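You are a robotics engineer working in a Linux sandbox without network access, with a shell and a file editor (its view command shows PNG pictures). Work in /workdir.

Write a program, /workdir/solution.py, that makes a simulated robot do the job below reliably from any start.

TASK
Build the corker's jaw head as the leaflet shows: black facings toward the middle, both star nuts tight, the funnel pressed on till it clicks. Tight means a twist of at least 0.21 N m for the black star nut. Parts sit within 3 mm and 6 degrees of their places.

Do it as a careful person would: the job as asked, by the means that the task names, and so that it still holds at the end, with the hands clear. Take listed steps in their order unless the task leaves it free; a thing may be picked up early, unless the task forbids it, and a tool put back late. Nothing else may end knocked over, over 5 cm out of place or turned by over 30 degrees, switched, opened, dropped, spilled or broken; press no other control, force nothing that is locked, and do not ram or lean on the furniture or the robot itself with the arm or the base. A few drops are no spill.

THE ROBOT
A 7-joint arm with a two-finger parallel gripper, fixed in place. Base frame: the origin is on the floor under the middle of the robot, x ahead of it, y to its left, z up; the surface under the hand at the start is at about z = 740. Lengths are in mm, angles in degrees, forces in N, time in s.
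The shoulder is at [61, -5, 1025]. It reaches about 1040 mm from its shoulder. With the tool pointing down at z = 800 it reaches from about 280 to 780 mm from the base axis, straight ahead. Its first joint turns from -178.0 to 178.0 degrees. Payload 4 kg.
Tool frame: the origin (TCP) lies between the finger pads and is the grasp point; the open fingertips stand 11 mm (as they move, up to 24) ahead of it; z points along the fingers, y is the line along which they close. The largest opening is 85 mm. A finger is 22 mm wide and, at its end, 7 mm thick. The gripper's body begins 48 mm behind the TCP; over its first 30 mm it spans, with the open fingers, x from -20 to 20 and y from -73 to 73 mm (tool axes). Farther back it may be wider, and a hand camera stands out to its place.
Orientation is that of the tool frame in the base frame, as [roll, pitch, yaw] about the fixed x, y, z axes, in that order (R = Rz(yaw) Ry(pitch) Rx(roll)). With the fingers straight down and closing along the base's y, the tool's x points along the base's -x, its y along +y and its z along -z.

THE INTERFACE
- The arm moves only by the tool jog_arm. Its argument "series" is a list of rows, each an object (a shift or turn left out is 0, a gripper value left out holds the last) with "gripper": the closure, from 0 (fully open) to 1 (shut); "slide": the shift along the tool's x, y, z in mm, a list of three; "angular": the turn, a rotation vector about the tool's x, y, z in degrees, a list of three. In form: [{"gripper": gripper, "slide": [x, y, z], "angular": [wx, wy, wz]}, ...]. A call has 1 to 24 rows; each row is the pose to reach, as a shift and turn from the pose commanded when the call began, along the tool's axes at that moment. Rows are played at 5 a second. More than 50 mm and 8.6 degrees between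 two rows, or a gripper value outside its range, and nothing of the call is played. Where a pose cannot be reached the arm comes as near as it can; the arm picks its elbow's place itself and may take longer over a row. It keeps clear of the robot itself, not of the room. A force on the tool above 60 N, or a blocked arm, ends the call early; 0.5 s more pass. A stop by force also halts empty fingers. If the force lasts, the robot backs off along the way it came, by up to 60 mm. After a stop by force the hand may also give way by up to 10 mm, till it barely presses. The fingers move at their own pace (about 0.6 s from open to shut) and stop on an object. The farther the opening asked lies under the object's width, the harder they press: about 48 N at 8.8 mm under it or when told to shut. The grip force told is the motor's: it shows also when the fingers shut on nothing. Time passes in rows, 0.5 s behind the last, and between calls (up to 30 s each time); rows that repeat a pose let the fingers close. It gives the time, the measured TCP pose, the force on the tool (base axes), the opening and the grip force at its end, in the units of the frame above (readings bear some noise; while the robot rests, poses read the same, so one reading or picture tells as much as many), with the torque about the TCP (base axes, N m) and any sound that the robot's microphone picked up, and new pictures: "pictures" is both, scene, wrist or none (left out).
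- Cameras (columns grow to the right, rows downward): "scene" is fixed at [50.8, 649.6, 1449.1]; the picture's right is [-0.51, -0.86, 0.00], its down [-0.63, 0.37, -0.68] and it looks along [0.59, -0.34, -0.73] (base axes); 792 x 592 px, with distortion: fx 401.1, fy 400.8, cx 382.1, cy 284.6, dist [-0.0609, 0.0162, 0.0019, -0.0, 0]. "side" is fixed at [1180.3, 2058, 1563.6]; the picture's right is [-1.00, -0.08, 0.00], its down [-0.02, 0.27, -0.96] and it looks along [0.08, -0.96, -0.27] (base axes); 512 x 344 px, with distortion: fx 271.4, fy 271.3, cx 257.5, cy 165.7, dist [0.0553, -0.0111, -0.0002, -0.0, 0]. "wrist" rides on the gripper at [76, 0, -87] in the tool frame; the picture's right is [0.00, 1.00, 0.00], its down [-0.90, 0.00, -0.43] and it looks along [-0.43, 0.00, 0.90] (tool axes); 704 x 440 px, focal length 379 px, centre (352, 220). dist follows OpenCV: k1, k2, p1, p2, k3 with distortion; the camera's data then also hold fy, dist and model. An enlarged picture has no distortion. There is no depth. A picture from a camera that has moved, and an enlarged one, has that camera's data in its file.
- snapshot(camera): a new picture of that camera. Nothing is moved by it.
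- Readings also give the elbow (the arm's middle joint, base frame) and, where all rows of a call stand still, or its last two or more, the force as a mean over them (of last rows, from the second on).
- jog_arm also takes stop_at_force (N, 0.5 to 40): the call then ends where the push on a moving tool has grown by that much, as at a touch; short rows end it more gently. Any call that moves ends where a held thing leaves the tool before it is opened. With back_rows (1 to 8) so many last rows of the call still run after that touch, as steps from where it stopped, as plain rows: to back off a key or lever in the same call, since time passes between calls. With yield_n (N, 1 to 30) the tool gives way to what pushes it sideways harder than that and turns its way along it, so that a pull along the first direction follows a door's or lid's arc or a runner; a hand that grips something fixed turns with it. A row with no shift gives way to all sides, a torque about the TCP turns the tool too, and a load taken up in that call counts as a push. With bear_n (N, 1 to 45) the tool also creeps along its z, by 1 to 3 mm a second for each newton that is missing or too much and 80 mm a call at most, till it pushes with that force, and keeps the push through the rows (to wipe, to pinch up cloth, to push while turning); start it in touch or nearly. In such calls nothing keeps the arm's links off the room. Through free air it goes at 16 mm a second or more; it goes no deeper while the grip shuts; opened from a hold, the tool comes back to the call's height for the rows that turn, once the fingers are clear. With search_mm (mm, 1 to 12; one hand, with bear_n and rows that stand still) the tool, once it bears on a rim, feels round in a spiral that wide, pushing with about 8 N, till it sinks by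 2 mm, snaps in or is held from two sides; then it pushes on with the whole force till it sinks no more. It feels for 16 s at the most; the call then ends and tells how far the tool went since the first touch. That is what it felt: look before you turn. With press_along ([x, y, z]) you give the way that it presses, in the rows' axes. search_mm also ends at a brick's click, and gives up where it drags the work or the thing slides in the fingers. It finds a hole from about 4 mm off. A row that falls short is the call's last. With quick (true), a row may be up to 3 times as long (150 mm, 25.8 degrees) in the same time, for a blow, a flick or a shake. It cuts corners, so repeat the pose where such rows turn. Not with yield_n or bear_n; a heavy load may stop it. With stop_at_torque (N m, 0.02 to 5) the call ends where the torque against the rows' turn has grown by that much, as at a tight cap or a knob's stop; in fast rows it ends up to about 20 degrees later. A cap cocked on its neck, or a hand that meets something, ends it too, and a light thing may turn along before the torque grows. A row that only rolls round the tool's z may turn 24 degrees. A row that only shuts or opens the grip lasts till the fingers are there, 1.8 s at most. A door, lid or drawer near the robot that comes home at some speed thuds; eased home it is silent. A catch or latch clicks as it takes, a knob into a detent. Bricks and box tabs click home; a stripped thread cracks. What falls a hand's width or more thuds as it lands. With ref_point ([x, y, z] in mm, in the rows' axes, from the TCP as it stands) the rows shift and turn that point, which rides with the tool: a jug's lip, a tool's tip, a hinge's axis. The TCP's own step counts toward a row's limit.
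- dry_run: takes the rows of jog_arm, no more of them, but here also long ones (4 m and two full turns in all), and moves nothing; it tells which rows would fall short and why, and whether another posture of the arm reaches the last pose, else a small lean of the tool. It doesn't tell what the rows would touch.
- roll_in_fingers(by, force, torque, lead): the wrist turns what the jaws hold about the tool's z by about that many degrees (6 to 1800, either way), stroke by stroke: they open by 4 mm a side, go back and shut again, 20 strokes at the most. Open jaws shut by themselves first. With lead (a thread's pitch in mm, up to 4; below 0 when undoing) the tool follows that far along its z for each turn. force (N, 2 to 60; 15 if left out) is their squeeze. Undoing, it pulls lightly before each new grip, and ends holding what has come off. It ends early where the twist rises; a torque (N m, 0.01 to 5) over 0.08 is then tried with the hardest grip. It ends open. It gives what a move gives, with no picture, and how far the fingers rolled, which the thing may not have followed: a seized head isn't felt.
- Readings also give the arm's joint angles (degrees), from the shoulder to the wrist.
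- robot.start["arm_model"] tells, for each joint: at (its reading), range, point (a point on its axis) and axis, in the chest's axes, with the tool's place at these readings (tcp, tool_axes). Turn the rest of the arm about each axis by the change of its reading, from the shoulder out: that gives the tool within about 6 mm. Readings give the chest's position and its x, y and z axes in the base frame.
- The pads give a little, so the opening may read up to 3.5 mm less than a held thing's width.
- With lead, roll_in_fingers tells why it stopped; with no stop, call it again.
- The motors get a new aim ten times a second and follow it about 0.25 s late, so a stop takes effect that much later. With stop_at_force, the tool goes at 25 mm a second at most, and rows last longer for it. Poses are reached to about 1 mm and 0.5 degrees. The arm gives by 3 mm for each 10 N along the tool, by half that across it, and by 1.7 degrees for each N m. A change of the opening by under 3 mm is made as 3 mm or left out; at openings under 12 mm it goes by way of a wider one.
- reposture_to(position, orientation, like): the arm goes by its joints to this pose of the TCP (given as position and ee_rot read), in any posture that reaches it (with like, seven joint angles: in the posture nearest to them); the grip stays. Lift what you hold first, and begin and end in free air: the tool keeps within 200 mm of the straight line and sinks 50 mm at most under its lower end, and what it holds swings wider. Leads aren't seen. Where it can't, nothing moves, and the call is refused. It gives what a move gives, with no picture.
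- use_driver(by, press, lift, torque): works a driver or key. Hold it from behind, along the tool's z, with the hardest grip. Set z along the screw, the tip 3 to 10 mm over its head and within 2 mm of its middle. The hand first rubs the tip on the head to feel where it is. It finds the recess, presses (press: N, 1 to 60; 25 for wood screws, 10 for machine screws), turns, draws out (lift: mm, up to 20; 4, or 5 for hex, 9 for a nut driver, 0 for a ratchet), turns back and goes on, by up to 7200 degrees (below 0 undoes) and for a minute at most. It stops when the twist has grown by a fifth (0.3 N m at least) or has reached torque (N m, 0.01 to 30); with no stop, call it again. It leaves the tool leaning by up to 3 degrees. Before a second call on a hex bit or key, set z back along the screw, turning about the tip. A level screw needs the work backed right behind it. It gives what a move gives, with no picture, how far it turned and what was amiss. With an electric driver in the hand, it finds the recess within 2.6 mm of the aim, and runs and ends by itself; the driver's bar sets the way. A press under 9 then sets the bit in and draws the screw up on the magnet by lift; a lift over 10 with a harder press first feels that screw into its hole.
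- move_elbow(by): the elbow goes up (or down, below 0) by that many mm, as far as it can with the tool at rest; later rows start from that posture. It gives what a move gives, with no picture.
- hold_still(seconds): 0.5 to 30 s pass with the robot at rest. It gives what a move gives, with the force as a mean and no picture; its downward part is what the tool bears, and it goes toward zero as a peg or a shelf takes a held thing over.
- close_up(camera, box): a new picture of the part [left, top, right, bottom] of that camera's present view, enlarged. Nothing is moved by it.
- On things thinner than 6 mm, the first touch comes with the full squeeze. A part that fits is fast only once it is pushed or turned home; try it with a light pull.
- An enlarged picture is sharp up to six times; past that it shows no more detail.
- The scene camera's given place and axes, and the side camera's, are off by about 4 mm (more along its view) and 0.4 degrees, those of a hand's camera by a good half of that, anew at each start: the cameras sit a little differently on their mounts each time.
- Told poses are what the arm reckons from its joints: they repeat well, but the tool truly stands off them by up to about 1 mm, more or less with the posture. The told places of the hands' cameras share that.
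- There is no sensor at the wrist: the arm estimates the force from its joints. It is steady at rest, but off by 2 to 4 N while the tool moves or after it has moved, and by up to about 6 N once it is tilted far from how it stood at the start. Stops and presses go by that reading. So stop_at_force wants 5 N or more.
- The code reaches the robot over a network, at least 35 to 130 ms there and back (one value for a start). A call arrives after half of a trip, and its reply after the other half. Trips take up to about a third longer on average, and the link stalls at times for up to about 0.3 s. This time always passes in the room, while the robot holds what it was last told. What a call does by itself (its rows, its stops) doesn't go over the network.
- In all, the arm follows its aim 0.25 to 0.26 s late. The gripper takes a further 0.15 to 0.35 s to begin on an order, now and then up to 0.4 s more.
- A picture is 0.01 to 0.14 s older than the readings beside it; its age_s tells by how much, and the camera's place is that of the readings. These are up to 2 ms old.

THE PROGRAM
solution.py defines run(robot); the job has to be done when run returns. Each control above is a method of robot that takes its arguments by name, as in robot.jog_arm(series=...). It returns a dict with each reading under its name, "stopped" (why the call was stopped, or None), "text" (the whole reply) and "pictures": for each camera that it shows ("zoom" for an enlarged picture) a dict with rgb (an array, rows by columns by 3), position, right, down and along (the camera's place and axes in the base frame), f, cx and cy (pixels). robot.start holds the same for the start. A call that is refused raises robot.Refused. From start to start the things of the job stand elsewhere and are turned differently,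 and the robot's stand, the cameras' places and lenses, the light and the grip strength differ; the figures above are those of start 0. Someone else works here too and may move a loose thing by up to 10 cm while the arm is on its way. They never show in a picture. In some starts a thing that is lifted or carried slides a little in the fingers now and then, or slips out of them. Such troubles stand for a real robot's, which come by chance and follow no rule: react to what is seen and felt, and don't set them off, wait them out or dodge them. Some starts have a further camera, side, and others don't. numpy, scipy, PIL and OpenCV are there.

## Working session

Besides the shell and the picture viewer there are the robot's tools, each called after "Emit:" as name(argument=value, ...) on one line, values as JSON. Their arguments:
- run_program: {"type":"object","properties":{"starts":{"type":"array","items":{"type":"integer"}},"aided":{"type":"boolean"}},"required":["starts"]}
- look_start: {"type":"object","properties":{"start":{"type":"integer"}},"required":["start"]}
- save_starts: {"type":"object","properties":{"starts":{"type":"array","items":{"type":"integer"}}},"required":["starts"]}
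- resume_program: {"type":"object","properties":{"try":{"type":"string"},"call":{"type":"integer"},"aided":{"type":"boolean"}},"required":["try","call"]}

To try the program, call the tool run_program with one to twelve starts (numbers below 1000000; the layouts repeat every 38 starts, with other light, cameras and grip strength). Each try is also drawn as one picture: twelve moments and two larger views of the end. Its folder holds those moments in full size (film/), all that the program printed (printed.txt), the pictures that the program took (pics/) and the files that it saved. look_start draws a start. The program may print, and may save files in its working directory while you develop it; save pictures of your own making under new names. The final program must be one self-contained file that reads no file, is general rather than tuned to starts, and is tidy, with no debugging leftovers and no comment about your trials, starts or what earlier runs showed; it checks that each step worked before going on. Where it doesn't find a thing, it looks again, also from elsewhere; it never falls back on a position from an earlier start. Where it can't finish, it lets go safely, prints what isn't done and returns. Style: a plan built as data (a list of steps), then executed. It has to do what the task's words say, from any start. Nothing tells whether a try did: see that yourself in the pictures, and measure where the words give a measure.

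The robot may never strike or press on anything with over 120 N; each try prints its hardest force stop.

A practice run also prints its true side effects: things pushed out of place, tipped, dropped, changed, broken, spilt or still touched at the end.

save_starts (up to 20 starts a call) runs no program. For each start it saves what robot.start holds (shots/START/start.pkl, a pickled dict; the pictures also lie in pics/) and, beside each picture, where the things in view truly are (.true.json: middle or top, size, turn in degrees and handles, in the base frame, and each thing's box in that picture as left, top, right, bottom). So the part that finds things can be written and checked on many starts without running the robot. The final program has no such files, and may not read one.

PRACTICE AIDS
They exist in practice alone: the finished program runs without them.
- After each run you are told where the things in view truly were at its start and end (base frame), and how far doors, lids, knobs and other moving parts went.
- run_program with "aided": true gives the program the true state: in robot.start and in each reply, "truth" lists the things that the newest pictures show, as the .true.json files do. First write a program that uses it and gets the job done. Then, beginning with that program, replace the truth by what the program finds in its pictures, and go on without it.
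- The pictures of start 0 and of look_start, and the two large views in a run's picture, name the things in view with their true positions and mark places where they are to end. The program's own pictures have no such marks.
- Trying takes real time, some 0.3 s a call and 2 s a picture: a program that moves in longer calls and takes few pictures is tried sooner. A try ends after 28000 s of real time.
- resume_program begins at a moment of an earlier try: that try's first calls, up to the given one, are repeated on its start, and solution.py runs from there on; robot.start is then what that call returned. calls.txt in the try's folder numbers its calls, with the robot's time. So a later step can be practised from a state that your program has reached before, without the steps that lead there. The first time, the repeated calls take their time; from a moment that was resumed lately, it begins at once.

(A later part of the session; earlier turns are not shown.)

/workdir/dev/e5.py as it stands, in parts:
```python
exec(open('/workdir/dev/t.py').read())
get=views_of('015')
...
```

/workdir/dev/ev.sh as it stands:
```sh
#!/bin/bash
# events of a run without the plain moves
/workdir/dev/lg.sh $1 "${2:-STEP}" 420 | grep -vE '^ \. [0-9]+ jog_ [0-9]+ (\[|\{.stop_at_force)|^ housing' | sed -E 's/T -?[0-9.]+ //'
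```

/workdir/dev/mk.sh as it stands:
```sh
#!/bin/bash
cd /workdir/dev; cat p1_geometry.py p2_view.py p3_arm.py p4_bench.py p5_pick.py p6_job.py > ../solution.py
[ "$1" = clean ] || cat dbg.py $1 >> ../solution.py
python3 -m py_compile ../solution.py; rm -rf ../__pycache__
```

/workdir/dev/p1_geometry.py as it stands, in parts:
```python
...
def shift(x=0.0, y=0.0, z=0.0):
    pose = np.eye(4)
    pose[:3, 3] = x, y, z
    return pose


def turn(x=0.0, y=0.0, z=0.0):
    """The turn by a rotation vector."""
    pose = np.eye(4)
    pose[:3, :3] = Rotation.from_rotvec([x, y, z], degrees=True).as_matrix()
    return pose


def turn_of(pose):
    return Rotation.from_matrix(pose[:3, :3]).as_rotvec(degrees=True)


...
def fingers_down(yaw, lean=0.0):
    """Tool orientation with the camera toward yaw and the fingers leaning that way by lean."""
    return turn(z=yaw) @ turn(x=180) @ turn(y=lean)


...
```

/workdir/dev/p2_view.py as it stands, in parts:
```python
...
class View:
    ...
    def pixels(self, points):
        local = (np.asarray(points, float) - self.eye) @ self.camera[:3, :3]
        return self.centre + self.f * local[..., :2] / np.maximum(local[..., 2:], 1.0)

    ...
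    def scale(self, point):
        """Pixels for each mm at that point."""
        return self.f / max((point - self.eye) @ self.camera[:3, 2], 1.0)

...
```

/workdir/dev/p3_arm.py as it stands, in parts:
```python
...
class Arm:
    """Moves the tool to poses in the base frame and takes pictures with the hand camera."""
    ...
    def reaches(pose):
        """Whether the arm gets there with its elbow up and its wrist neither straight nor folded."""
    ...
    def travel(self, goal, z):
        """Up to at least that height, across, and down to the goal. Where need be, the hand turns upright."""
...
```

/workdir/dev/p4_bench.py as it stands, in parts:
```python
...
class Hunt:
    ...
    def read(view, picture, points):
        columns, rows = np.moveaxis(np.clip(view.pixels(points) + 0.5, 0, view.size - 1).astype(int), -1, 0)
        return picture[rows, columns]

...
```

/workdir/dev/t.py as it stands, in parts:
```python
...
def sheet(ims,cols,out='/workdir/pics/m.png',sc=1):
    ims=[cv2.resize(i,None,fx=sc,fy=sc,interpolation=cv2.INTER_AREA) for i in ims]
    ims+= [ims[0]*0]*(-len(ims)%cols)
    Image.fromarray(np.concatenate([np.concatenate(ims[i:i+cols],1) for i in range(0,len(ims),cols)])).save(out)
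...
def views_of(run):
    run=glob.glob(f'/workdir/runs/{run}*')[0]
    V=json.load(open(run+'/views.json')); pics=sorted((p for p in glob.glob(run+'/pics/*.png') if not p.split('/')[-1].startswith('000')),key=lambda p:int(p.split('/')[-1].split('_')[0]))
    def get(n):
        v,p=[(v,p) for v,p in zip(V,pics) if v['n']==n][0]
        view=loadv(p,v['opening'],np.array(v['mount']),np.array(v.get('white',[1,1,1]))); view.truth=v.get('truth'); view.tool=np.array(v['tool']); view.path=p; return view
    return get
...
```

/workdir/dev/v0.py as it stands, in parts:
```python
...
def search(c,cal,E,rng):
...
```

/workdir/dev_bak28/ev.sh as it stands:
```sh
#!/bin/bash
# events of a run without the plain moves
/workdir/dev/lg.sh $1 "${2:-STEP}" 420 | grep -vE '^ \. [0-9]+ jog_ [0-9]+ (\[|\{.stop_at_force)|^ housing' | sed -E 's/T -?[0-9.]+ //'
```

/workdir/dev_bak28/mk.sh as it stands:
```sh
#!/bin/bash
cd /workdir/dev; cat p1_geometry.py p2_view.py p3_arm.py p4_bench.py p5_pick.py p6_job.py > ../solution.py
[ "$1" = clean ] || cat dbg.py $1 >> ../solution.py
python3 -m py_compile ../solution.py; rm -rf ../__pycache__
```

Emit:
resume_program(try="028_start78", call=346, aided=true)

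```text
start 78: the program ran to its end; ended at 797 s after 125 calls; force stops 0; side effects: none; picture: runs/032_start78/film.png
truly, at the start (base frame, mm): outlet bush middle [698.0, 351.0, 746.0], turned 33.0 degrees; brass corker jaw middle [570.0, 305.0, 755.0], turned 159.0 degrees; red jaw spring middle [809.0, 55.0, 754.0], turned 147.0 degrees; brass corker jaw middle [634.0, 224.0, 755.0], turned 171.0 degrees; red jaw spring middle [715.0, -62.0, 754.0], turned -60.0 degrees; brass corker jaw middle [734.0, 58.0, 755.0], turned -120.0 degrees; red jaw spring middle [681.0, -259.0, 754.0], turned -80.0 degrees; brass corker jaw middle [768.0, 180.0, 755.0], turned 124.0 degrees; red jaw spring middle [752.0, -306.0, 754.0], turned -169.0 degrees; jaw cover middle [591.0, -174.0, 756.0], turned -108.0 degrees; black star nut middle [746.0, -12.0, 748.0], turned -155.0 degrees; black star nut middle [695.0, -160.0, 748.0], turned -52.0 degrees; cork guide funnel middle [477.0, 362.0, 757.0], turned 25.0 degrees
truly, at the end (base frame, mm): outlet bush middle [620.0, 49.0, 755.0], turned -42.0 degrees; brass corker jaw middle [641.0, 59.0, 776.0], turned -90.0 degrees; red jaw spring middle [579.0, 41.0, 775.0], turned 147.0 degrees; brass corker jaw middle [610.0, 72.0, 776.0], turned -1.0 degrees; red jaw spring middle [659.0, 58.0, 775.0], turned -62.0 degrees; brass corker jaw middle [597.0, 40.0, 776.0], turned 90.0 degrees; brass corker jaw middle [629.0, 27.0, 776.0], turned 179.0 degrees; jaw cover middle [619.0, 49.0, 795.0], turned 89.0 degrees; black star nut middle [746.0, -12.0, 748.0], turned -155.0 degrees; black star nut middle [620.0, 125.0, 807.0], turned 81.0 degrees; cork guide funnel middle [477.0, 362.0, 757.0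], turned 25.0 degrees; jaw housing middle [620.0, 49.0, 776.0], turned -90.0 degrees; plate rest middle [591.0, -174.0, 746.0], turned -108.0 degrees; leaflet middle [981.0, 29.0, 873.0], turned -99.0 degrees
DONE
```

```bash
cd /workdir/dev; cat > x6.py <<'E'

def _run(robot):
    arm=Arm(robot); rng=np.random.default_rng(1); n=0
    while n<70:
        b,r,s,l,ro=rng.uniform(-40,50),rng.uniform(400,720),rng.uniform(-135,135),rng.choice([-40,-30,-20,20,35,45,55]),rng.choice([0,0,0,-30,30])
        if ro and abs(l)>30: continue
        p=turn(z=b)@shift(r,0,870)@fingers_down(s)@turn(x=ro)@turn(y=l)
        if not (arm.reaches(p) and arm.reaches(shift(z=60)@p)): continue
        n+=1; k=robot.n
        try: arm.travel(p,925)
        except Trouble as t: print('  ^',int(r),int(s),l,ro,arm.reading['joint angles'])
        q=arm.reading['joint angles']; err=norm(turn_of(inv(arm.tool)@p))
        if arm.flipped or abs(q[5])>112 or abs(q[6])>168 or err>1.5: print(n,'r',int(r),'spin',int(s),'lean',l,'roll',ro,[int(x) for x in q],round(err,1))
E
./mk.sh x6.py
```

```text
(no output)
```

Emit:
run_program(starts=[78], aided=true)

```text
start 78: the program ran to its end; ended at 463 s after 235 calls; force stops 0; side effects: none; picture: runs/033_start78/film.png
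truly, at the start (base frame, mm): outlet bush middle [698.0, 351.0, 746.0], turned 33.0 degrees; brass corker jaw middle [570.0, 305.0, 755.0], turned 159.0 degrees; red jaw spring middle [809.0, 55.0, 754.0], turned 147.0 degrees; brass corker jaw middle [634.0, 224.0, 755.0], turned 171.0 degrees; red jaw spring middle [715.0, -62.0, 754.0], turned -60.0 degrees; brass corker jaw middle [734.0, 58.0, 755.0], turned -120.0 degrees; red jaw spring middle [681.0, -259.0, 754.0], turned -80.0 degrees; brass corker jaw middle [768.0, 180.0, 755.0], turned 124.0 degrees; red jaw spring middle [752.0, -306.0, 754.0], turned -169.0 degrees; jaw cover middle [591.0, -174.0, 756.0], turned -108.0 degrees; black star nut middle [746.0, -12.0, 748.0], turned -155.0 degrees; black star nut middle [695.0, -160.0, 748.0], turned -52.0 degrees; cork guide funnel middle [477.0, 362.0, 757.0], turned 25.0 degrees
truly, at the end (base frame, mm): outlet bush middle [698.0, 351.0, 746.0], turned 33.0 degrees; brass corker jaw middle [570.0, 305.0, 755.0], turned 159.0 degrees; brass corker jaw middle [634.0, 224.0, 755.0], turned 171.0 degrees; red jaw spring middle [715.0, -62.0, 754.0], turned -60.0 degrees; red jaw spring middle [681.0, -259.0, 754.0], turned -80.0 degrees; brass corker jaw middle [768.0, 180.0, 755.0], turned 124.0 degrees; red jaw spring middle [752.0, -306.0, 754.0], turned -169.0 degrees; jaw cover middle [591.0, -174.0, 756.0], turned -108.0 degrees; black star nut middle [695.0, -160.0, 748.0], turned -52.0 degrees; cork guide funnel middle [477.0, 362.0, 757.0], turned 25.0 degrees; plate rest middle [591.0, -174.0, 746.0], turned -108.0 degrees; jaw housing middle [620.0, 50.0, 776.0], turned -90.0 degrees
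```

```bash
cd /workdir; grep -c -E "TROUBLE|repo" runs/033_start78/log.txt; python3 - <<'E'
import re,numpy as np
Q=np.array([[int(x) for x in m.split(',')] for m in re.findall(r' q \[([^\]]*)\]',open('/workdir/runs/033_start78/log.txt').read())]); print(Q.min(0),Q.max(0))
E
dev/mk.sh x3.py
```

```text
0
[ -57   16  -32   38  -80   16 -117] [ 89  82  87 127  41 112 157]
```

Emit:
run_program(starts=[85,86,87,88,89,90,91,92], aided=true)

```text
start 85: the program ran to its end; ended at 1004 s after 507 calls; force stops 0; side effects: none; picture: runs/034_start85/film.png
truly, at the start (base frame, mm): outlet bush middle [721.0, 70.0, 746.0], turned 19.0 degrees; brass corker jaw middle [336.0, 222.0, 755.0], turned 132.0 degrees; red jaw spring middle [450.0, 137.0, 754.0], turned -152.0 degrees; brass corker jaw middle [638.0, 354.0, 755.0], turned -133.0 degrees; red jaw spring middle [672.0, 66.0, 754.0], turned -128.0 degrees; brass corker jaw middle [722.0, 366.0, 755.0], turned 31.0 degrees; red jaw spring middle [742.0, 227.0, 754.0], turned 99.0 degrees; brass corker jaw middle [555.0, 298.0, 755.0], turned -161.0 degrees; red jaw spring middle [653.0, -39.0, 754.0], turned -50.0 degrees; jaw cover middle [629.0, -165.0, 756.0], turned -89.0 degrees; black star nut middle [717.0, -85.0, 748.0], turned 70.0 degrees; black star nut middle [438.0, 65.0, 748.0], turned 122.0 degrees; cork guide funnel middle [445.0, 364.0, 757.0], turned -93.0 degrees; jaw housing middle [570.0, 100.0, 776.0], turned -90.0 degrees
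truly, at the end (base frame, mm): outlet bush middle [570.0, 100.0, 755.0], turned 16.0 degrees; brass corker jaw middle [592.0, 109.0, 776.0], turned -91.0 degrees; red jaw spring middle [610.0, 108.0, 775.0], turned -168.0 degrees; brass corker jaw middle [548.0, 91.0, 776.0], turned 90.0 degrees; red jaw spring middle [530.0, 91.0, 775.0], turned -120.0 degrees; brass corker jaw middle [579.0, 77.0, 776.0], turned 180.0 degrees; brass corker jaw middle [561.0, 122.0, 776.0], turned 0.0 degrees; jaw cover middle [570.0, 99.0, 795.0], turned -91.0 degrees; black star nut middle [569.0, 24.0, 807.0], turned -100.0 degrees; black star nut middle [571.0, 176.0, 807.0], turned -39.0 degrees; cork guide funnel middle [570.0, 99.0, 810.0], turned 67.0 degrees; jaw housing middle [570.0, 100.0, 776.0], turned -91.0 degrees; plate rest middle [629.0, -165.0, 746.0], turned -89.0 degrees
126 DROP jaw at [28. 82.]
230 DROP spring at [-8. 40.]
459 DROP funnel at [-30. 106.]

start 86: the program ran to its end; ended at 1365 s after 701 calls; force stops 0; side effects: none; picture: runs/034_start86/film.png
truly, at the start (base frame, mm): outlet bush middle [508.0, -79.0, 746.0], turned -31.0 degrees; brass corker jaw middle [674.0, 177.0, 755.0], turned 16.0 degrees; red jaw spring middle [457.0, -185.0, 754.0], turned -74.0 degrees; brass corker jaw middle [417.0, 27.0, 755.0], turned 78.0 degrees; red jaw spring middle [728.0, -1.0, 754.0], turned -17.0 degrees; brass corker jaw middle [398.0, 150.0, 755.0], turned -122.0 degrees; red jaw spring middle [470.0, -236.0, 754.0], turned -17.0 degrees; brass corker jaw middle [592.0, 334.0, 755.0], turned -24.0 degrees; red jaw spring middle [411.0, -307.0, 754.0], turned 46.0 degrees; jaw cover middle [616.0, -238.0,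 756.0], turned -100.0 degrees; black star nut middle [702.0, -99.0, 748.0], turned -169.0 degrees; black star nut middle [464.0, -291.0, 748.0], turned -142.0 degrees; cork guide funnel middle [592.0, 228.0, 757.0], turned 157.0 degrees; plate rest middle [616.0, -238.0, 746.0], turned -100.0 degrees; jaw housing middle [570.0, 50.0, 776.0], turned -90.0 degrees
truly, at the end (base frame, mm): outlet bush middle [571.0, 50.0, 755.0], turned -105.0 degrees; brass corker jaw middle [579.0, 28.0, 776.0], turned -180.0 degrees; red jaw spring middle [609.0, 59.0, 775.0], turned -45.0 degrees; brass corker jaw middle [593.0, 59.0, 776.0], turned -90.0 degrees; brass corker jaw middle [561.0, 72.0, 776.0], turned -1.0 degrees; red jaw spring middle [530.0, 41.0, 775.0], turned 13.0 degrees; brass corker jaw middle [548.0, 41.0, 776.0], turned 90.0 degrees; jaw cover middle [570.0, 50.0, 795.0], turned 89.0 degrees; black star nut middle [569.0, -26.0, 807.0], turned -160.0 degrees; black star nut middle [571.0, 126.0, 807.0], turned -42.0 degrees; cork guide funnel middle [570.0, 50.0, 810.0], turned 137.0 degrees; jaw housing middle [570.0, 50.0, 776.0], turned -91.0 degrees; plate rest middle [616.0, -239.0, 746.0], turned -99.0 degrees
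126 DROP jaw at [-22.  -9.]
247 the jaw is never where it was seen
336 the spring slipped out of the fingers
424 DROP cover at [ 12. -33.]
518 the star nut is not tight
576 DROP star nut at [ -1. -76.]
680 DROP funnel at [-0.  0.]

start 87: the program ran to its end; ended at 406 s after 341 calls; force stops 0; side effects: none; picture: runs/034_start87/film.png
truly, at the start (base frame, mm): outlet bush middle [674.0, 525.0, 746.0], turned 165.0 degrees; brass corker jaw middle [434.0, 457.0, 755.0], turned 130.0 degrees; red jaw spring middle [471.0, 203.0, 754.0], turned -49.0 degrees; brass corker jaw middle [603.0, 407.0, 755.0], turned -118.0 degrees; red jaw spring middle [681.0, 210.0, 754.0], turned 144.0 degrees; brass corker jaw middle [603.0, 515.0, 755.0], turned -25.0 degrees; red jaw spring middle [733.0, -127.0, 754.0], turned -38.0 degrees; brass corker jaw middle [645.0, 303.0, 755.0], turned -126.0 degrees; red jaw spring middle [695.0, 108.0, 754.0], turned -149.0 degrees; jaw cover middle [659.0, -98.0, 756.0], turned -94.0 degrees; black star nut middle [494.0, -56.0, 748.0], turned 11.0 degrees; black star nut middle [435.0, -279.0, 748.0], turned 175.0 degrees; cork guide funnel middle [687.0, 383.0, 757.0], turned -177.0 degrees; jaw housing middle [570.0, 150.0, 776.0], turned -90.0 degrees
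truly, at the end (base frame, mm): outlet bush middle [883.0, 552.0, 751.0], turned -5.0 degrees; brass corker jaw middle [434.0, 457.0, 755.0], turned 130.0 degrees; red jaw spring middle [471.0, 203.0, 754.0], turned -49.0 degrees; brass corker jaw middle [603.0, 407.0, 755.0], turned -118.0 degrees; red jaw spring middle [681.0, 210.0, 754.0], turned 144.0 degrees; brass corker jaw middle [603.0, 515.0, 755.0], turned -25.0 degrees; red jaw spring middle [733.0, -127.0, 754.0], turned -38.0 degrees; brass corker jaw middle [645.0, 303.0, 755.0], turned -126.0 degrees; red jaw spring middle [695.0, 108.0, 754.0], turned -149.0 degrees; jaw cover middle [659.0, -98.0, 756.0], turned -94.0 degrees; black star nut middle [494.0, -56.0, 748.0], turned 11.0 degrees; black star nut middle [435.0, -279.0, 748.0], turned 175.0 degrees; cork guide funnel middle [687.0, 383.0, 757.0], turned -177.0 degrees; jaw housing middle [570.0, 150.0, 776.0], turned -90.0 degrees; plate rest middle [659.0, -98.0, 746.0], turned -94.0 degrees
71 DROP outlet bush at [ 5. 31.]
189 no outlet bush was found that can be taken
196 no outlet bush was found that can be taken
208 no outlet bush was found that can be taken
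323 no outlet bush was found that can be taken
327 no outlet bush was found that can be taken
331 no outlet bush was found that can be taken
335 no outlet bush was found that can be taken
339 no outlet bush was found that can be taken
Stopped because no outlet bush was found that can be taken. Not done: outlet bush pressed into the bore, jaw 1 in the pocket, jaw 2 in the pocket, jaw 3 in the pocket, jaw 4 in the pocket, spring 1 in its slot, spring 2 in its slot, spring 3 in its slot, spring 4 in its slot, cover on the studs, star nut 1 tight, star nut 2 tight, funnel clicked into the cover.

start 88: the program ran to its end; ended at 1195 s after 654 calls; force stops 0; side effects: none; picture: runs/034_start88/film.png
truly, at the start (base frame, mm): outlet bush middle [676.0, 29.0, 746.0], turned -135.0 degrees; brass corker jaw middle [595.0, 338.0, 755.0], turned -52.0 degrees; red jaw spring middle [672.0, 107.0, 754.0], turned -145.0 degrees; brass corker jaw middle [762.0, 200.0, 755.0], turned 165.0 degrees; red jaw spring middle [529.0, -360.0, 754.0], turned -160.0 degrees; brass corker jaw middle [702.0, -42.0, 755.0], turned 69.0 degrees; red jaw spring middle [438.0, -276.0, 754.0], turned -29.0 degrees; brass corker jaw middle [544.0, 237.0, 755.0], turned 160.0 degrees; red jaw spring middle [755.0, 47.0, 754.0], turned 147.0 degrees; jaw cover middle [620.0, -281.0, 756.0], turned -73.0 degrees; black star nut middle [460.0, 50.0, 748.0], turned 143.0 degrees; black star nut middle [704.0, -216.0, 748.0], turned -92.0 degrees; cork guide funnel middle [328.0, 170.0, 757.0], turned -24.0 degrees; plate rest middle [620.0, -281.0, 746.0], turned -73.0 degrees; jaw housing middle [570.0, 0.0, 776.0], turned -90.0 degrees
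truly, at the end (base frame, mm): outlet bush middle [571.0, 0.0, 755.0], turned -135.0 degrees; brass corker jaw middle [579.0, -22.0, 776.0], turned 179.0 degrees; red jaw spring middle [530.0, -9.0, 775.0], turned 37.0 degrees; brass corker jaw middle [547.0, -9.0, 776.0], turned 90.0 degrees; brass corker jaw middle [561.0, 22.0, 776.0], turned -1.0 degrees; red jaw spring middle [610.0, 8.0, 775.0], turned 1.0 degrees; brass corker jaw middle [592.0, 9.0, 776.0], turned -91.0 degrees; jaw cover middle [570.0, 0.0, 795.0], turned -91.0 degrees; black star nut middle [571.0, 76.0, 807.0], turned -40.0 degrees; black star nut middle [569.0, -76.0, 807.0], turned 139.0 degrees; cork guide funnel middle [570.0, 0.0, 810.0], turned 86.0 degrees; jaw housing middle [570.0, 0.0, 776.0], turned -90.0 degrees; plate rest middle [620.0, -281.0, 746.0], turned -73.0 degrees
138 DROP jaw at [-10.  22.]
207 DROP jaw at [46. 53.]
468 DROP cover at [-0.  0.]
487 DROP star nut at [ 0. 76.]
599 DROP funnel at [-1.  0.]

start 89: the program ran to its end; ended at 1106 s after 553 calls; force stops 0; side effects: none; picture: runs/034_start89/film.png
truly, at the start (base frame, mm): outlet bush middle [621.0, 272.0, 746.0], turned 85.0 degrees; brass corker jaw middle [500.0, 317.0, 755.0], turned -76.0 degrees; red jaw spring middle [525.0, -48.0, 754.0], turned -8.0 degrees; brass corker jaw middle [703.0, 429.0, 755.0], turned -98.0 degrees; red jaw spring middle [703.0, -44.0, 754.0], turned 52.0 degrees; brass corker jaw middle [691.0, 39.0, 755.0], turned -176.0 degrees; red jaw spring middle [487.0, -101.0, 754.0], turned -144.0 degrees; brass corker jaw middle [693.0, 219.0, 755.0], turned 150.0 degrees; red jaw spring middle [421.0, 208.0, 754.0], turned 9.0 degrees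; jaw cover middle [605.0, -128.0, 756.0], turned -75.0 degrees; black star nut middle [569.0, -308.0, 748.0], turned 105.0 degrees; black star nut middle [449.0, -221.0, 748.0], turned -151.0 degrees; cork guide funnel middle [654.0, 332.0, 757.0], turned -173.0 degrees; jaw housing middle [570.0, 100.0, 776.0], turned -90.0 degrees
truly, at the end (base frame, mm): outlet bush middle [571.0, 100.0, 755.0], turned 46.0 degrees; brass corker jaw middle [592.0, 108.0, 776.0], turned -90.0 degrees; brass corker jaw middle [579.0, 77.0, 776.0], turned 179.0 degrees; red jaw spring middle [530.0, 91.0, 775.0], turned 45.0 degrees; brass corker jaw middle [561.0, 122.0, 776.0], turned 0.0 degrees; red jaw spring middle [562.0, 139.0, 775.0], turned 44.0 degrees; brass corker jaw middle [548.0, 91.0, 776.0], turned 89.0 degrees; red jaw spring middle [610.0, 109.0, 775.0], turned -114.0 degrees; jaw cover middle [570.0, 99.0, 795.0], turned -91.0 degrees; black star nut middle [569.0, 24.0, 807.0], turned -157.0 degrees; black star nut middle [571.0, 176.0, 807.0], turned 30.0 degrees; cork guide funnel middle [570.0, 99.0, 810.0], turned 156.0 degrees; jaw housing middle [570.0, 100.0, 776.0], turned -90.0 degrees; plate rest middle [605.0, -128.0, 746.0], turned -75.0 degrees; leaflet middle [875.0, 131.0, 873.0], turned -80.0 degrees
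107 DROP jaw at [26.  9.]
231 the spring slid in the fingers
250 the spring slid in the fingers
269 the spring slid in the fingers
432 DROP star nut at [  15. -145.]

start 90: the program ran to its end; ended at 2023 s after 1222 calls; force stops 0; side effects: none; picture: runs/034_start90/film.png
truly, at the start (base frame, mm): outlet bush middle [709.0, 377.0, 746.0], turned -12.0 degrees; brass corker jaw middle [472.0, 391.0, 755.0], turned 157.0 degrees; red jaw spring middle [671.0, 56.0, 754.0], turned -33.0 degrees; brass corker jaw middle [741.0, 266.0, 755.0], turned 52.0 degrees; red jaw spring middle [596.0, -113.0, 754.0], turned 153.0 degrees; brass corker jaw middle [696.0, 117.0, 755.0], turned -118.0 degrees; red jaw spring middle [485.0, -194.0, 754.0], turned -133.0 degrees; brass corker jaw middle [360.0, 239.0, 755.0], turned 56.0 degrees; red jaw spring middle [791.0, 88.0, 754.0], turned -50.0 degrees; jaw cover middle [742.0, -123.0, 756.0], turned -112.0 degrees; black star nut middle [425.0, 96.0, 748.0], turned -109.0 degrees; black star nut middle [431.0, -28.0, 748.0], turned 52.0 degrees; cork guide funnel middle [544.0, 444.0, 757.0], turned -102.0 degrees; jaw housing middle [570.0, 150.0, 776.0], turned -90.0 degrees
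truly, at the end (base frame, mm): outlet bush middle [571.0, 150.0, 755.0], turned -47.0 degrees; brass corker jaw middle [561.0, 173.0, 776.0], turned 0.0 degrees; red jaw spring middle [530.0, 141.0, 775.0], turned -33.0 degrees; brass corker jaw middle [579.0, 128.0, 776.0], turned 180.0 degrees; brass corker jaw middle [548.0, 142.0, 776.0], turned 90.0 degrees; brass corker jaw middle [592.0, 160.0, 776.0], turned -90.0 degrees; jaw cover middle [570.0, 150.0, 795.0], turned 90.0 degrees; black star nut middle [497.0, 77.0, 755.0], turned -114.0 degrees; black star nut middle [571.0, 226.0, 807.0], turned -100.0 degrees; cork guide funnel middle [544.0, 444.0, 757.0], turned -102.0 degrees; jaw housing middle [570.0, 150.0, 776.0], turned -90.0 degrees; plate rest middle [742.0, -123.0, 746.0], turned -112.0 degrees
69 DROP outlet bush at [ 0. -0.]
178 the outlet bush is never where it was seen
216 the outlet bush is never where it was seen
254 the outlet bush is never where it was seen
370 the outlet bush is never where it was seen
474 no outlet bush was found that can be taken
560 no outlet bush was found that can be taken
748 DROP jaw at [22. 10.]
858 DROP jaw at [ 66. -19.]
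967 DROP spring at [40.  9.]
1060 DROP cover at [ 100. -119.]
1100 DROP star nut at [-19.   8.]
1172 DROP star nut at [ -0. -76.]
1192 no star nut was found that can be taken
1196 no star nut was found that can be taken
1200 no star nut was found that can be taken
1204 no star nut was found that can be taken
1208 no star nut was found that can be taken
1212 no star nut was found that can be taken
1216 no star nut was found that can be taken
1220 no star nut was found that can be taken
Stopped because no star nut was found that can be taken. Not done: star nut 2 tight, funnel clicked into the cover.

start 91: the program ran to its end; ended at 1350 s after 1010 calls; force stops 0; side effects: none; picture: runs/034_start91/film.png
truly, at the start (base frame, mm): outlet bush middle [524.0, 149.0, 746.0], turned 101.0 degrees; brass corker jaw middle [482.0, 386.0, 755.0], turned -96.0 degrees; red jaw spring middle [586.0, -73.0, 754.0], turned 66.0 degrees; brass corker jaw middle [764.0, 406.0, 755.0], turned 100.0 degrees; red jaw spring middle [752.0, 11.0, 754.0], turned 158.0 degrees; brass corker jaw middle [477.0, 245.0, 755.0], turned -119.0 degrees; red jaw spring middle [418.0, 9.0, 754.0], turned 59.0 degrees; brass corker jaw middle [664.0, 368.0, 755.0], turned 175.0 degrees; red jaw spring middle [507.0, 85.0, 754.0], turned -175.0 degrees; jaw cover middle [698.0, -264.0, 756.0], turned -72.0 degrees; black star nut middle [434.0, 67.0, 748.0], turned 144.0 degrees; black star nut middle [453.0, -70.0, 748.0], turned -70.0 degrees; cork guide funnel middle [772.0, 129.0, 757.0], turned -75.0 degrees; jaw housing middle [620.0, 50.0, 776.0], turned -90.0 degrees
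truly, at the end (base frame, mm): outlet bush middle [619.0, 50.0, 762.0], turned -89.0 degrees; brass corker jaw middle [482.0, 386.0, 755.0], turned -96.0 degrees; red jaw spring middle [586.0, -73.0, 754.0], turned 66.0 degrees; brass corker jaw middle [764.0, 406.0, 755.0], turned 100.0 degrees; brass corker jaw middle [477.0, 245.0, 755.0], turned -119.0 degrees; red jaw spring middle [418.0, 9.0, 754.0], turned 59.0 degrees; brass corker jaw middle [664.0, 368.0, 755.0], turned 175.0 degrees; red jaw spring middle [507.0, 85.0, 754.0], turned -175.0 degrees; jaw cover middle [698.0, -264.0, 756.0], turned -72.0 degrees; black star nut middle [434.0, 67.0, 748.0], turned 144.0 degrees; black star nut middle [453.0, -70.0, 748.0], turned -70.0 degrees; cork guide funnel middle [772.0, 129.0, 757.0], turned -75.0 degrees; jaw housing middle [620.0, 50.0, 776.0], turned -90.0 degrees
97 DROP outlet bush at [-0.  1.]
206 no outlet bush was found that can be taken
288 no outlet bush was found that can be taken
401 no outlet bush was found that can be taken
504 no outlet bush was found that can be taken
615 the fingers met something beside the outlet bush
715 no outlet bush was found that can be taken
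839 the outlet bush is not well gripped
1008 no outlet bush was found that can be taken
Stopped because no outlet bush was found that can be taken. Not done: outlet bush pressed into the bore, jaw 1 in the pocket, jaw 2 in the pocket, jaw 3 in the pocket, jaw 4 in the pocket, spring 1 in its slot, spring 2 in its slot, spring 3 in its slot, spring 4 in its slot, cover on the studs, star nut 1 tight, star nut 2 tight, funnel clicked into the cover.

start 92: the program ran to its end; ended at 1349 s after 749 calls; force stops 0; side effects: none; picture: runs/034_start92/film.png
truly, at the start (base frame, mm): outlet bush middle [429.0, 301.0, 746.0], turned -73.0 degrees; brass corker jaw middle [672.0, 241.0, 755.0], turned 157.0 degrees; red jaw spring middle [518.0, -109.0, 754.0], turned 175.0 degrees; brass corker jaw middle [573.0, 258.0, 755.0], turned 20.0 degrees; red jaw spring middle [687.0, -391.0, 754.0], turned 134.0 degrees; brass corker jaw middle [768.0, 105.0, 755.0], turned 148.0 degrees; red jaw spring middle [755.0, 165.0, 754.0], turned -125.0 degrees; brass corker jaw middle [474.0, 119.0, 755.0], turned 45.0 degrees; red jaw spring middle [485.0, -255.0, 754.0], turned 140.0 degrees; jaw cover middle [630.0, -191.0, 756.0], turned -69.0 degrees; black star nut middle [758.0, -43.0, 748.0], turned -94.0 degrees; black star nut middle [750.0, -385.0, 748.0], turned 167.0 degrees; cork guide funnel middle [630.0, 336.0, 757.0], turned -100.0 degrees; plate rest middle [630.0, -191.0, 746.0], turned -69.0 degrees; jaw housing middle [620.0, 50.0, 776.0], turned -90.0 degrees
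truly, at the end (base frame, mm): outlet bush middle [620.0, 50.0, 755.0], turned -106.0 degrees; brass corker jaw middle [597.0, 41.0, 776.0], turned 90.0 degrees; red jaw spring middle [660.0, 58.0, 775.0], turned -170.0 degrees; brass corker jaw middle [610.0, 72.0, 776.0], turned 0.0 degrees; brass corker jaw middle [629.0, 28.0, 776.0], turned 180.0 degrees; red jaw spring middle [580.0, 41.0, 775.0], turned -140.0 degrees; brass corker jaw middle [642.0, 59.0, 776.0], turned -90.0 degrees; jaw cover middle [619.0, 51.0, 795.0], turned -90.0 degrees; black star nut middle [620.0, 126.0, 807.0], turned 14.0 degrees; black star nut middle [619.0, -26.0, 807.0], turned 22.0 degrees; cork guide funnel middle [619.0, 51.0, 810.0], turned -126.0 degrees; jaw housing middle [620.0, 50.0, 776.0], turned -90.0 degrees; plate rest middle [630.0, -191.0, 746.0], turned -69.0 degrees
58 DROP outlet bush at [0. 0.]
210 no outlet bush was found that can be taken
442 DROP spring at [  8. -40.]
508 DROP star nut at [-0. 76.]
551 the star nut slipped out of the fingers
716 the funnel slipped out of the fingers
```

```bash
cd /workdir; for s in 90 91 92; do echo == $s; dev/ev.sh 034_start$s "DROP outlet" | awk '/STEP jaw 1/{exit} 1' | grep -E "hunt|TROUBLE|plan_gr|seated|ref v" | head -15 | cut -c1-110; done; python3 - <<'E'
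exec(open('/workdir/dev/t.py').read())
import re
ims=[]
for s in (90,91,92):
    g=views_of(f'034_start{s}'); T=open(f'runs/034_start{s}/log.txt').read(); T=T[T.index('DROP outlet'):]
    ns=[int(x) for x in re.search(r'hunt outlet bush v(\d+) v(\d+) v(\d+)',T).groups()]; n0=int(re.search(r'ref v(\d+)',T).group(1))
    for n in [n0]+ns:
        v=g(n); t=[t for t in v.truth if 'bush' in t[0]]
        if n==n0 or n==ns[0]: print(s,n,t)
        h=[t for t in v.truth if 'housing' in t[0]][0]
        u=v.pixels([h[1],h[2],765]); r=int(42*v.scale(np.array([h[1],h[2],765])))
        ims.append(cv2.resize(cv2.getRectSubPix(v.rgb,(2*r,2*r),tuple(map(float,u))),(280,280),interpolation=cv2.INTER_CUBIC))
sheet(ims,4)
E
```

```text
== 90
TROUBLE 69 DROP outlet bush at [ 0. -0.]
 ref v73 [ 1.77 -0.03 2.69] [ 0. 0. -0.] 0.65
 seated False
 hunt outlet bush v80 v82 v84 [679.6 116.5 768.1 58.3 89.3] 0.27 8
 hunt outlet bush v92 v94 v96 [682.3 115. 758.2 95.6 67.2] 0.25 8
 plan_grasp G[680.3 134.1 770.3 -27.5 180. ] w23.0 o45 False
 plan_grasp G[679.6 139.7 770.1 -27.8 170. ] w23.0 o45 False
 plan_grasp G[681.2 135.6 770.3 151.9 180. ] w23.0 o45 False
 plan_grasp G[675.1 141. 768.6 -27.9 155. ] w23.0 o45 False
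TROUBLE 178 the outlet bush is never where it was seen
 plan_grasp G[681.8 136. 770.3 -27.8 180. ] w23.0 o45 False
 plan_grasp G[682.5 137.8 770.3 152.2 180. ] w23.0 o45 False
 plan_grasp G[675.6 141.4 768.6 -27.8 155. ] w23.0 o45 False
 plan_grasp G[684.6 134.9 775.1 -27.8 170. ] w23.0 o45 False
TROUBLE 216 the outlet bush is never where it was seen
== 91
TROUBLE 97 DROP outlet bush at [-0. 1.]
 ref v101 [0.89 0.14 0.93] [0. 0. 0.] 0.59
 seated False
 hunt outlet bush v107 v109 v111 [ 619.7 126.1 790.7 -120.6 32.5] 0.22 8
 hunt outlet bush v117 v119 v121 [619.1 -25.1 793.9 133.4 14.3] 0.29 8
 plan_grasp None
 plan_grasp None
TROUBLE 206 no outlet bush was found that can be taken
 ref v210 [1.38 0.21 1.82] [0. 0. 0.] 0.64
 seated False
 hunt outlet bush v215 v217 v219 [618.5 128.2 790. -75. 28.1] 0.14 8
 hunt outlet bush v225 v227 v229 [618.7 127.9 790.3 -71.6 29. ] 0.19 8
 plan_grasp None
 hunt outlet bush v284 v286 v288 [ 579.6 160.6 768. -164.6 57.7] 0.34 8
TROUBLE 288 no outlet bush was found that can be taken
== 92
TROUBLE 58 DROP outlet bush at [0. 0.]
 ref v62 [1.44 0.15 3.16] [ 0. 0. -0.] 0.63
 seated False
 hunt outlet bush v71 v73 v75 [621.2 -26.4 790.5 -7.9 33.6] 0.16 8
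 hunt outlet bush v85 v87 v89 [618.9 124.4 790.4 -9.5 31.1] 0.19 8
 hunt outlet bush v200 v202 v204 [616.4 -54.9 762.2 96.1 60.8] 0.37 8
 hunt outlet bush v206 v208 v210 [ 619.4 126.9 797.5 -177.4 8.4] 0.35 8
TROUBLE 210 no outlet bush was found that can be taken
 ref v214 [ 2.21 -0.48 3.32] [0. 0. 0.] 0.59
 seated False
 hunt outlet bush v222 v224 v226 [619.7 -24.7 797.7 -71.2 33. ] 0.26 8
 hunt outlet bush v236 v238 v240 [593.2 107.8 781.1 37.2 3. ] 0.75 8
 plan_grasp G[592.4 108.8 805.4 7.3 177. ] w23.0 o45 True
 ref v250 [0.17 0.33 0.04] [ 0.08 -0.99 0. ] 0.99
 ref v265 [-1.85 -0.16 -2.36] [0. 0. 0.] 0.89
90 73 [['outlet bush', 607.0, 229.0, 781.0, -32.0, 0]]
90 80 [['outlet bush', 607.0, 229.0, 781.0, -32.0, 0]]
91 101 [['outlet bush', 620.0, 50.0, 762.0, -85.0, 23]]
91 107 [['outlet bush', 620.0, 50.0, 762.0, -85.0, 23]]
92 62 [['outlet bush', 594.0, 108.0, 781.0, -100.0, 0]]
92 71 [['outlet bush', 594.0, 108.0, 781.0, -100.0, 0]]
```

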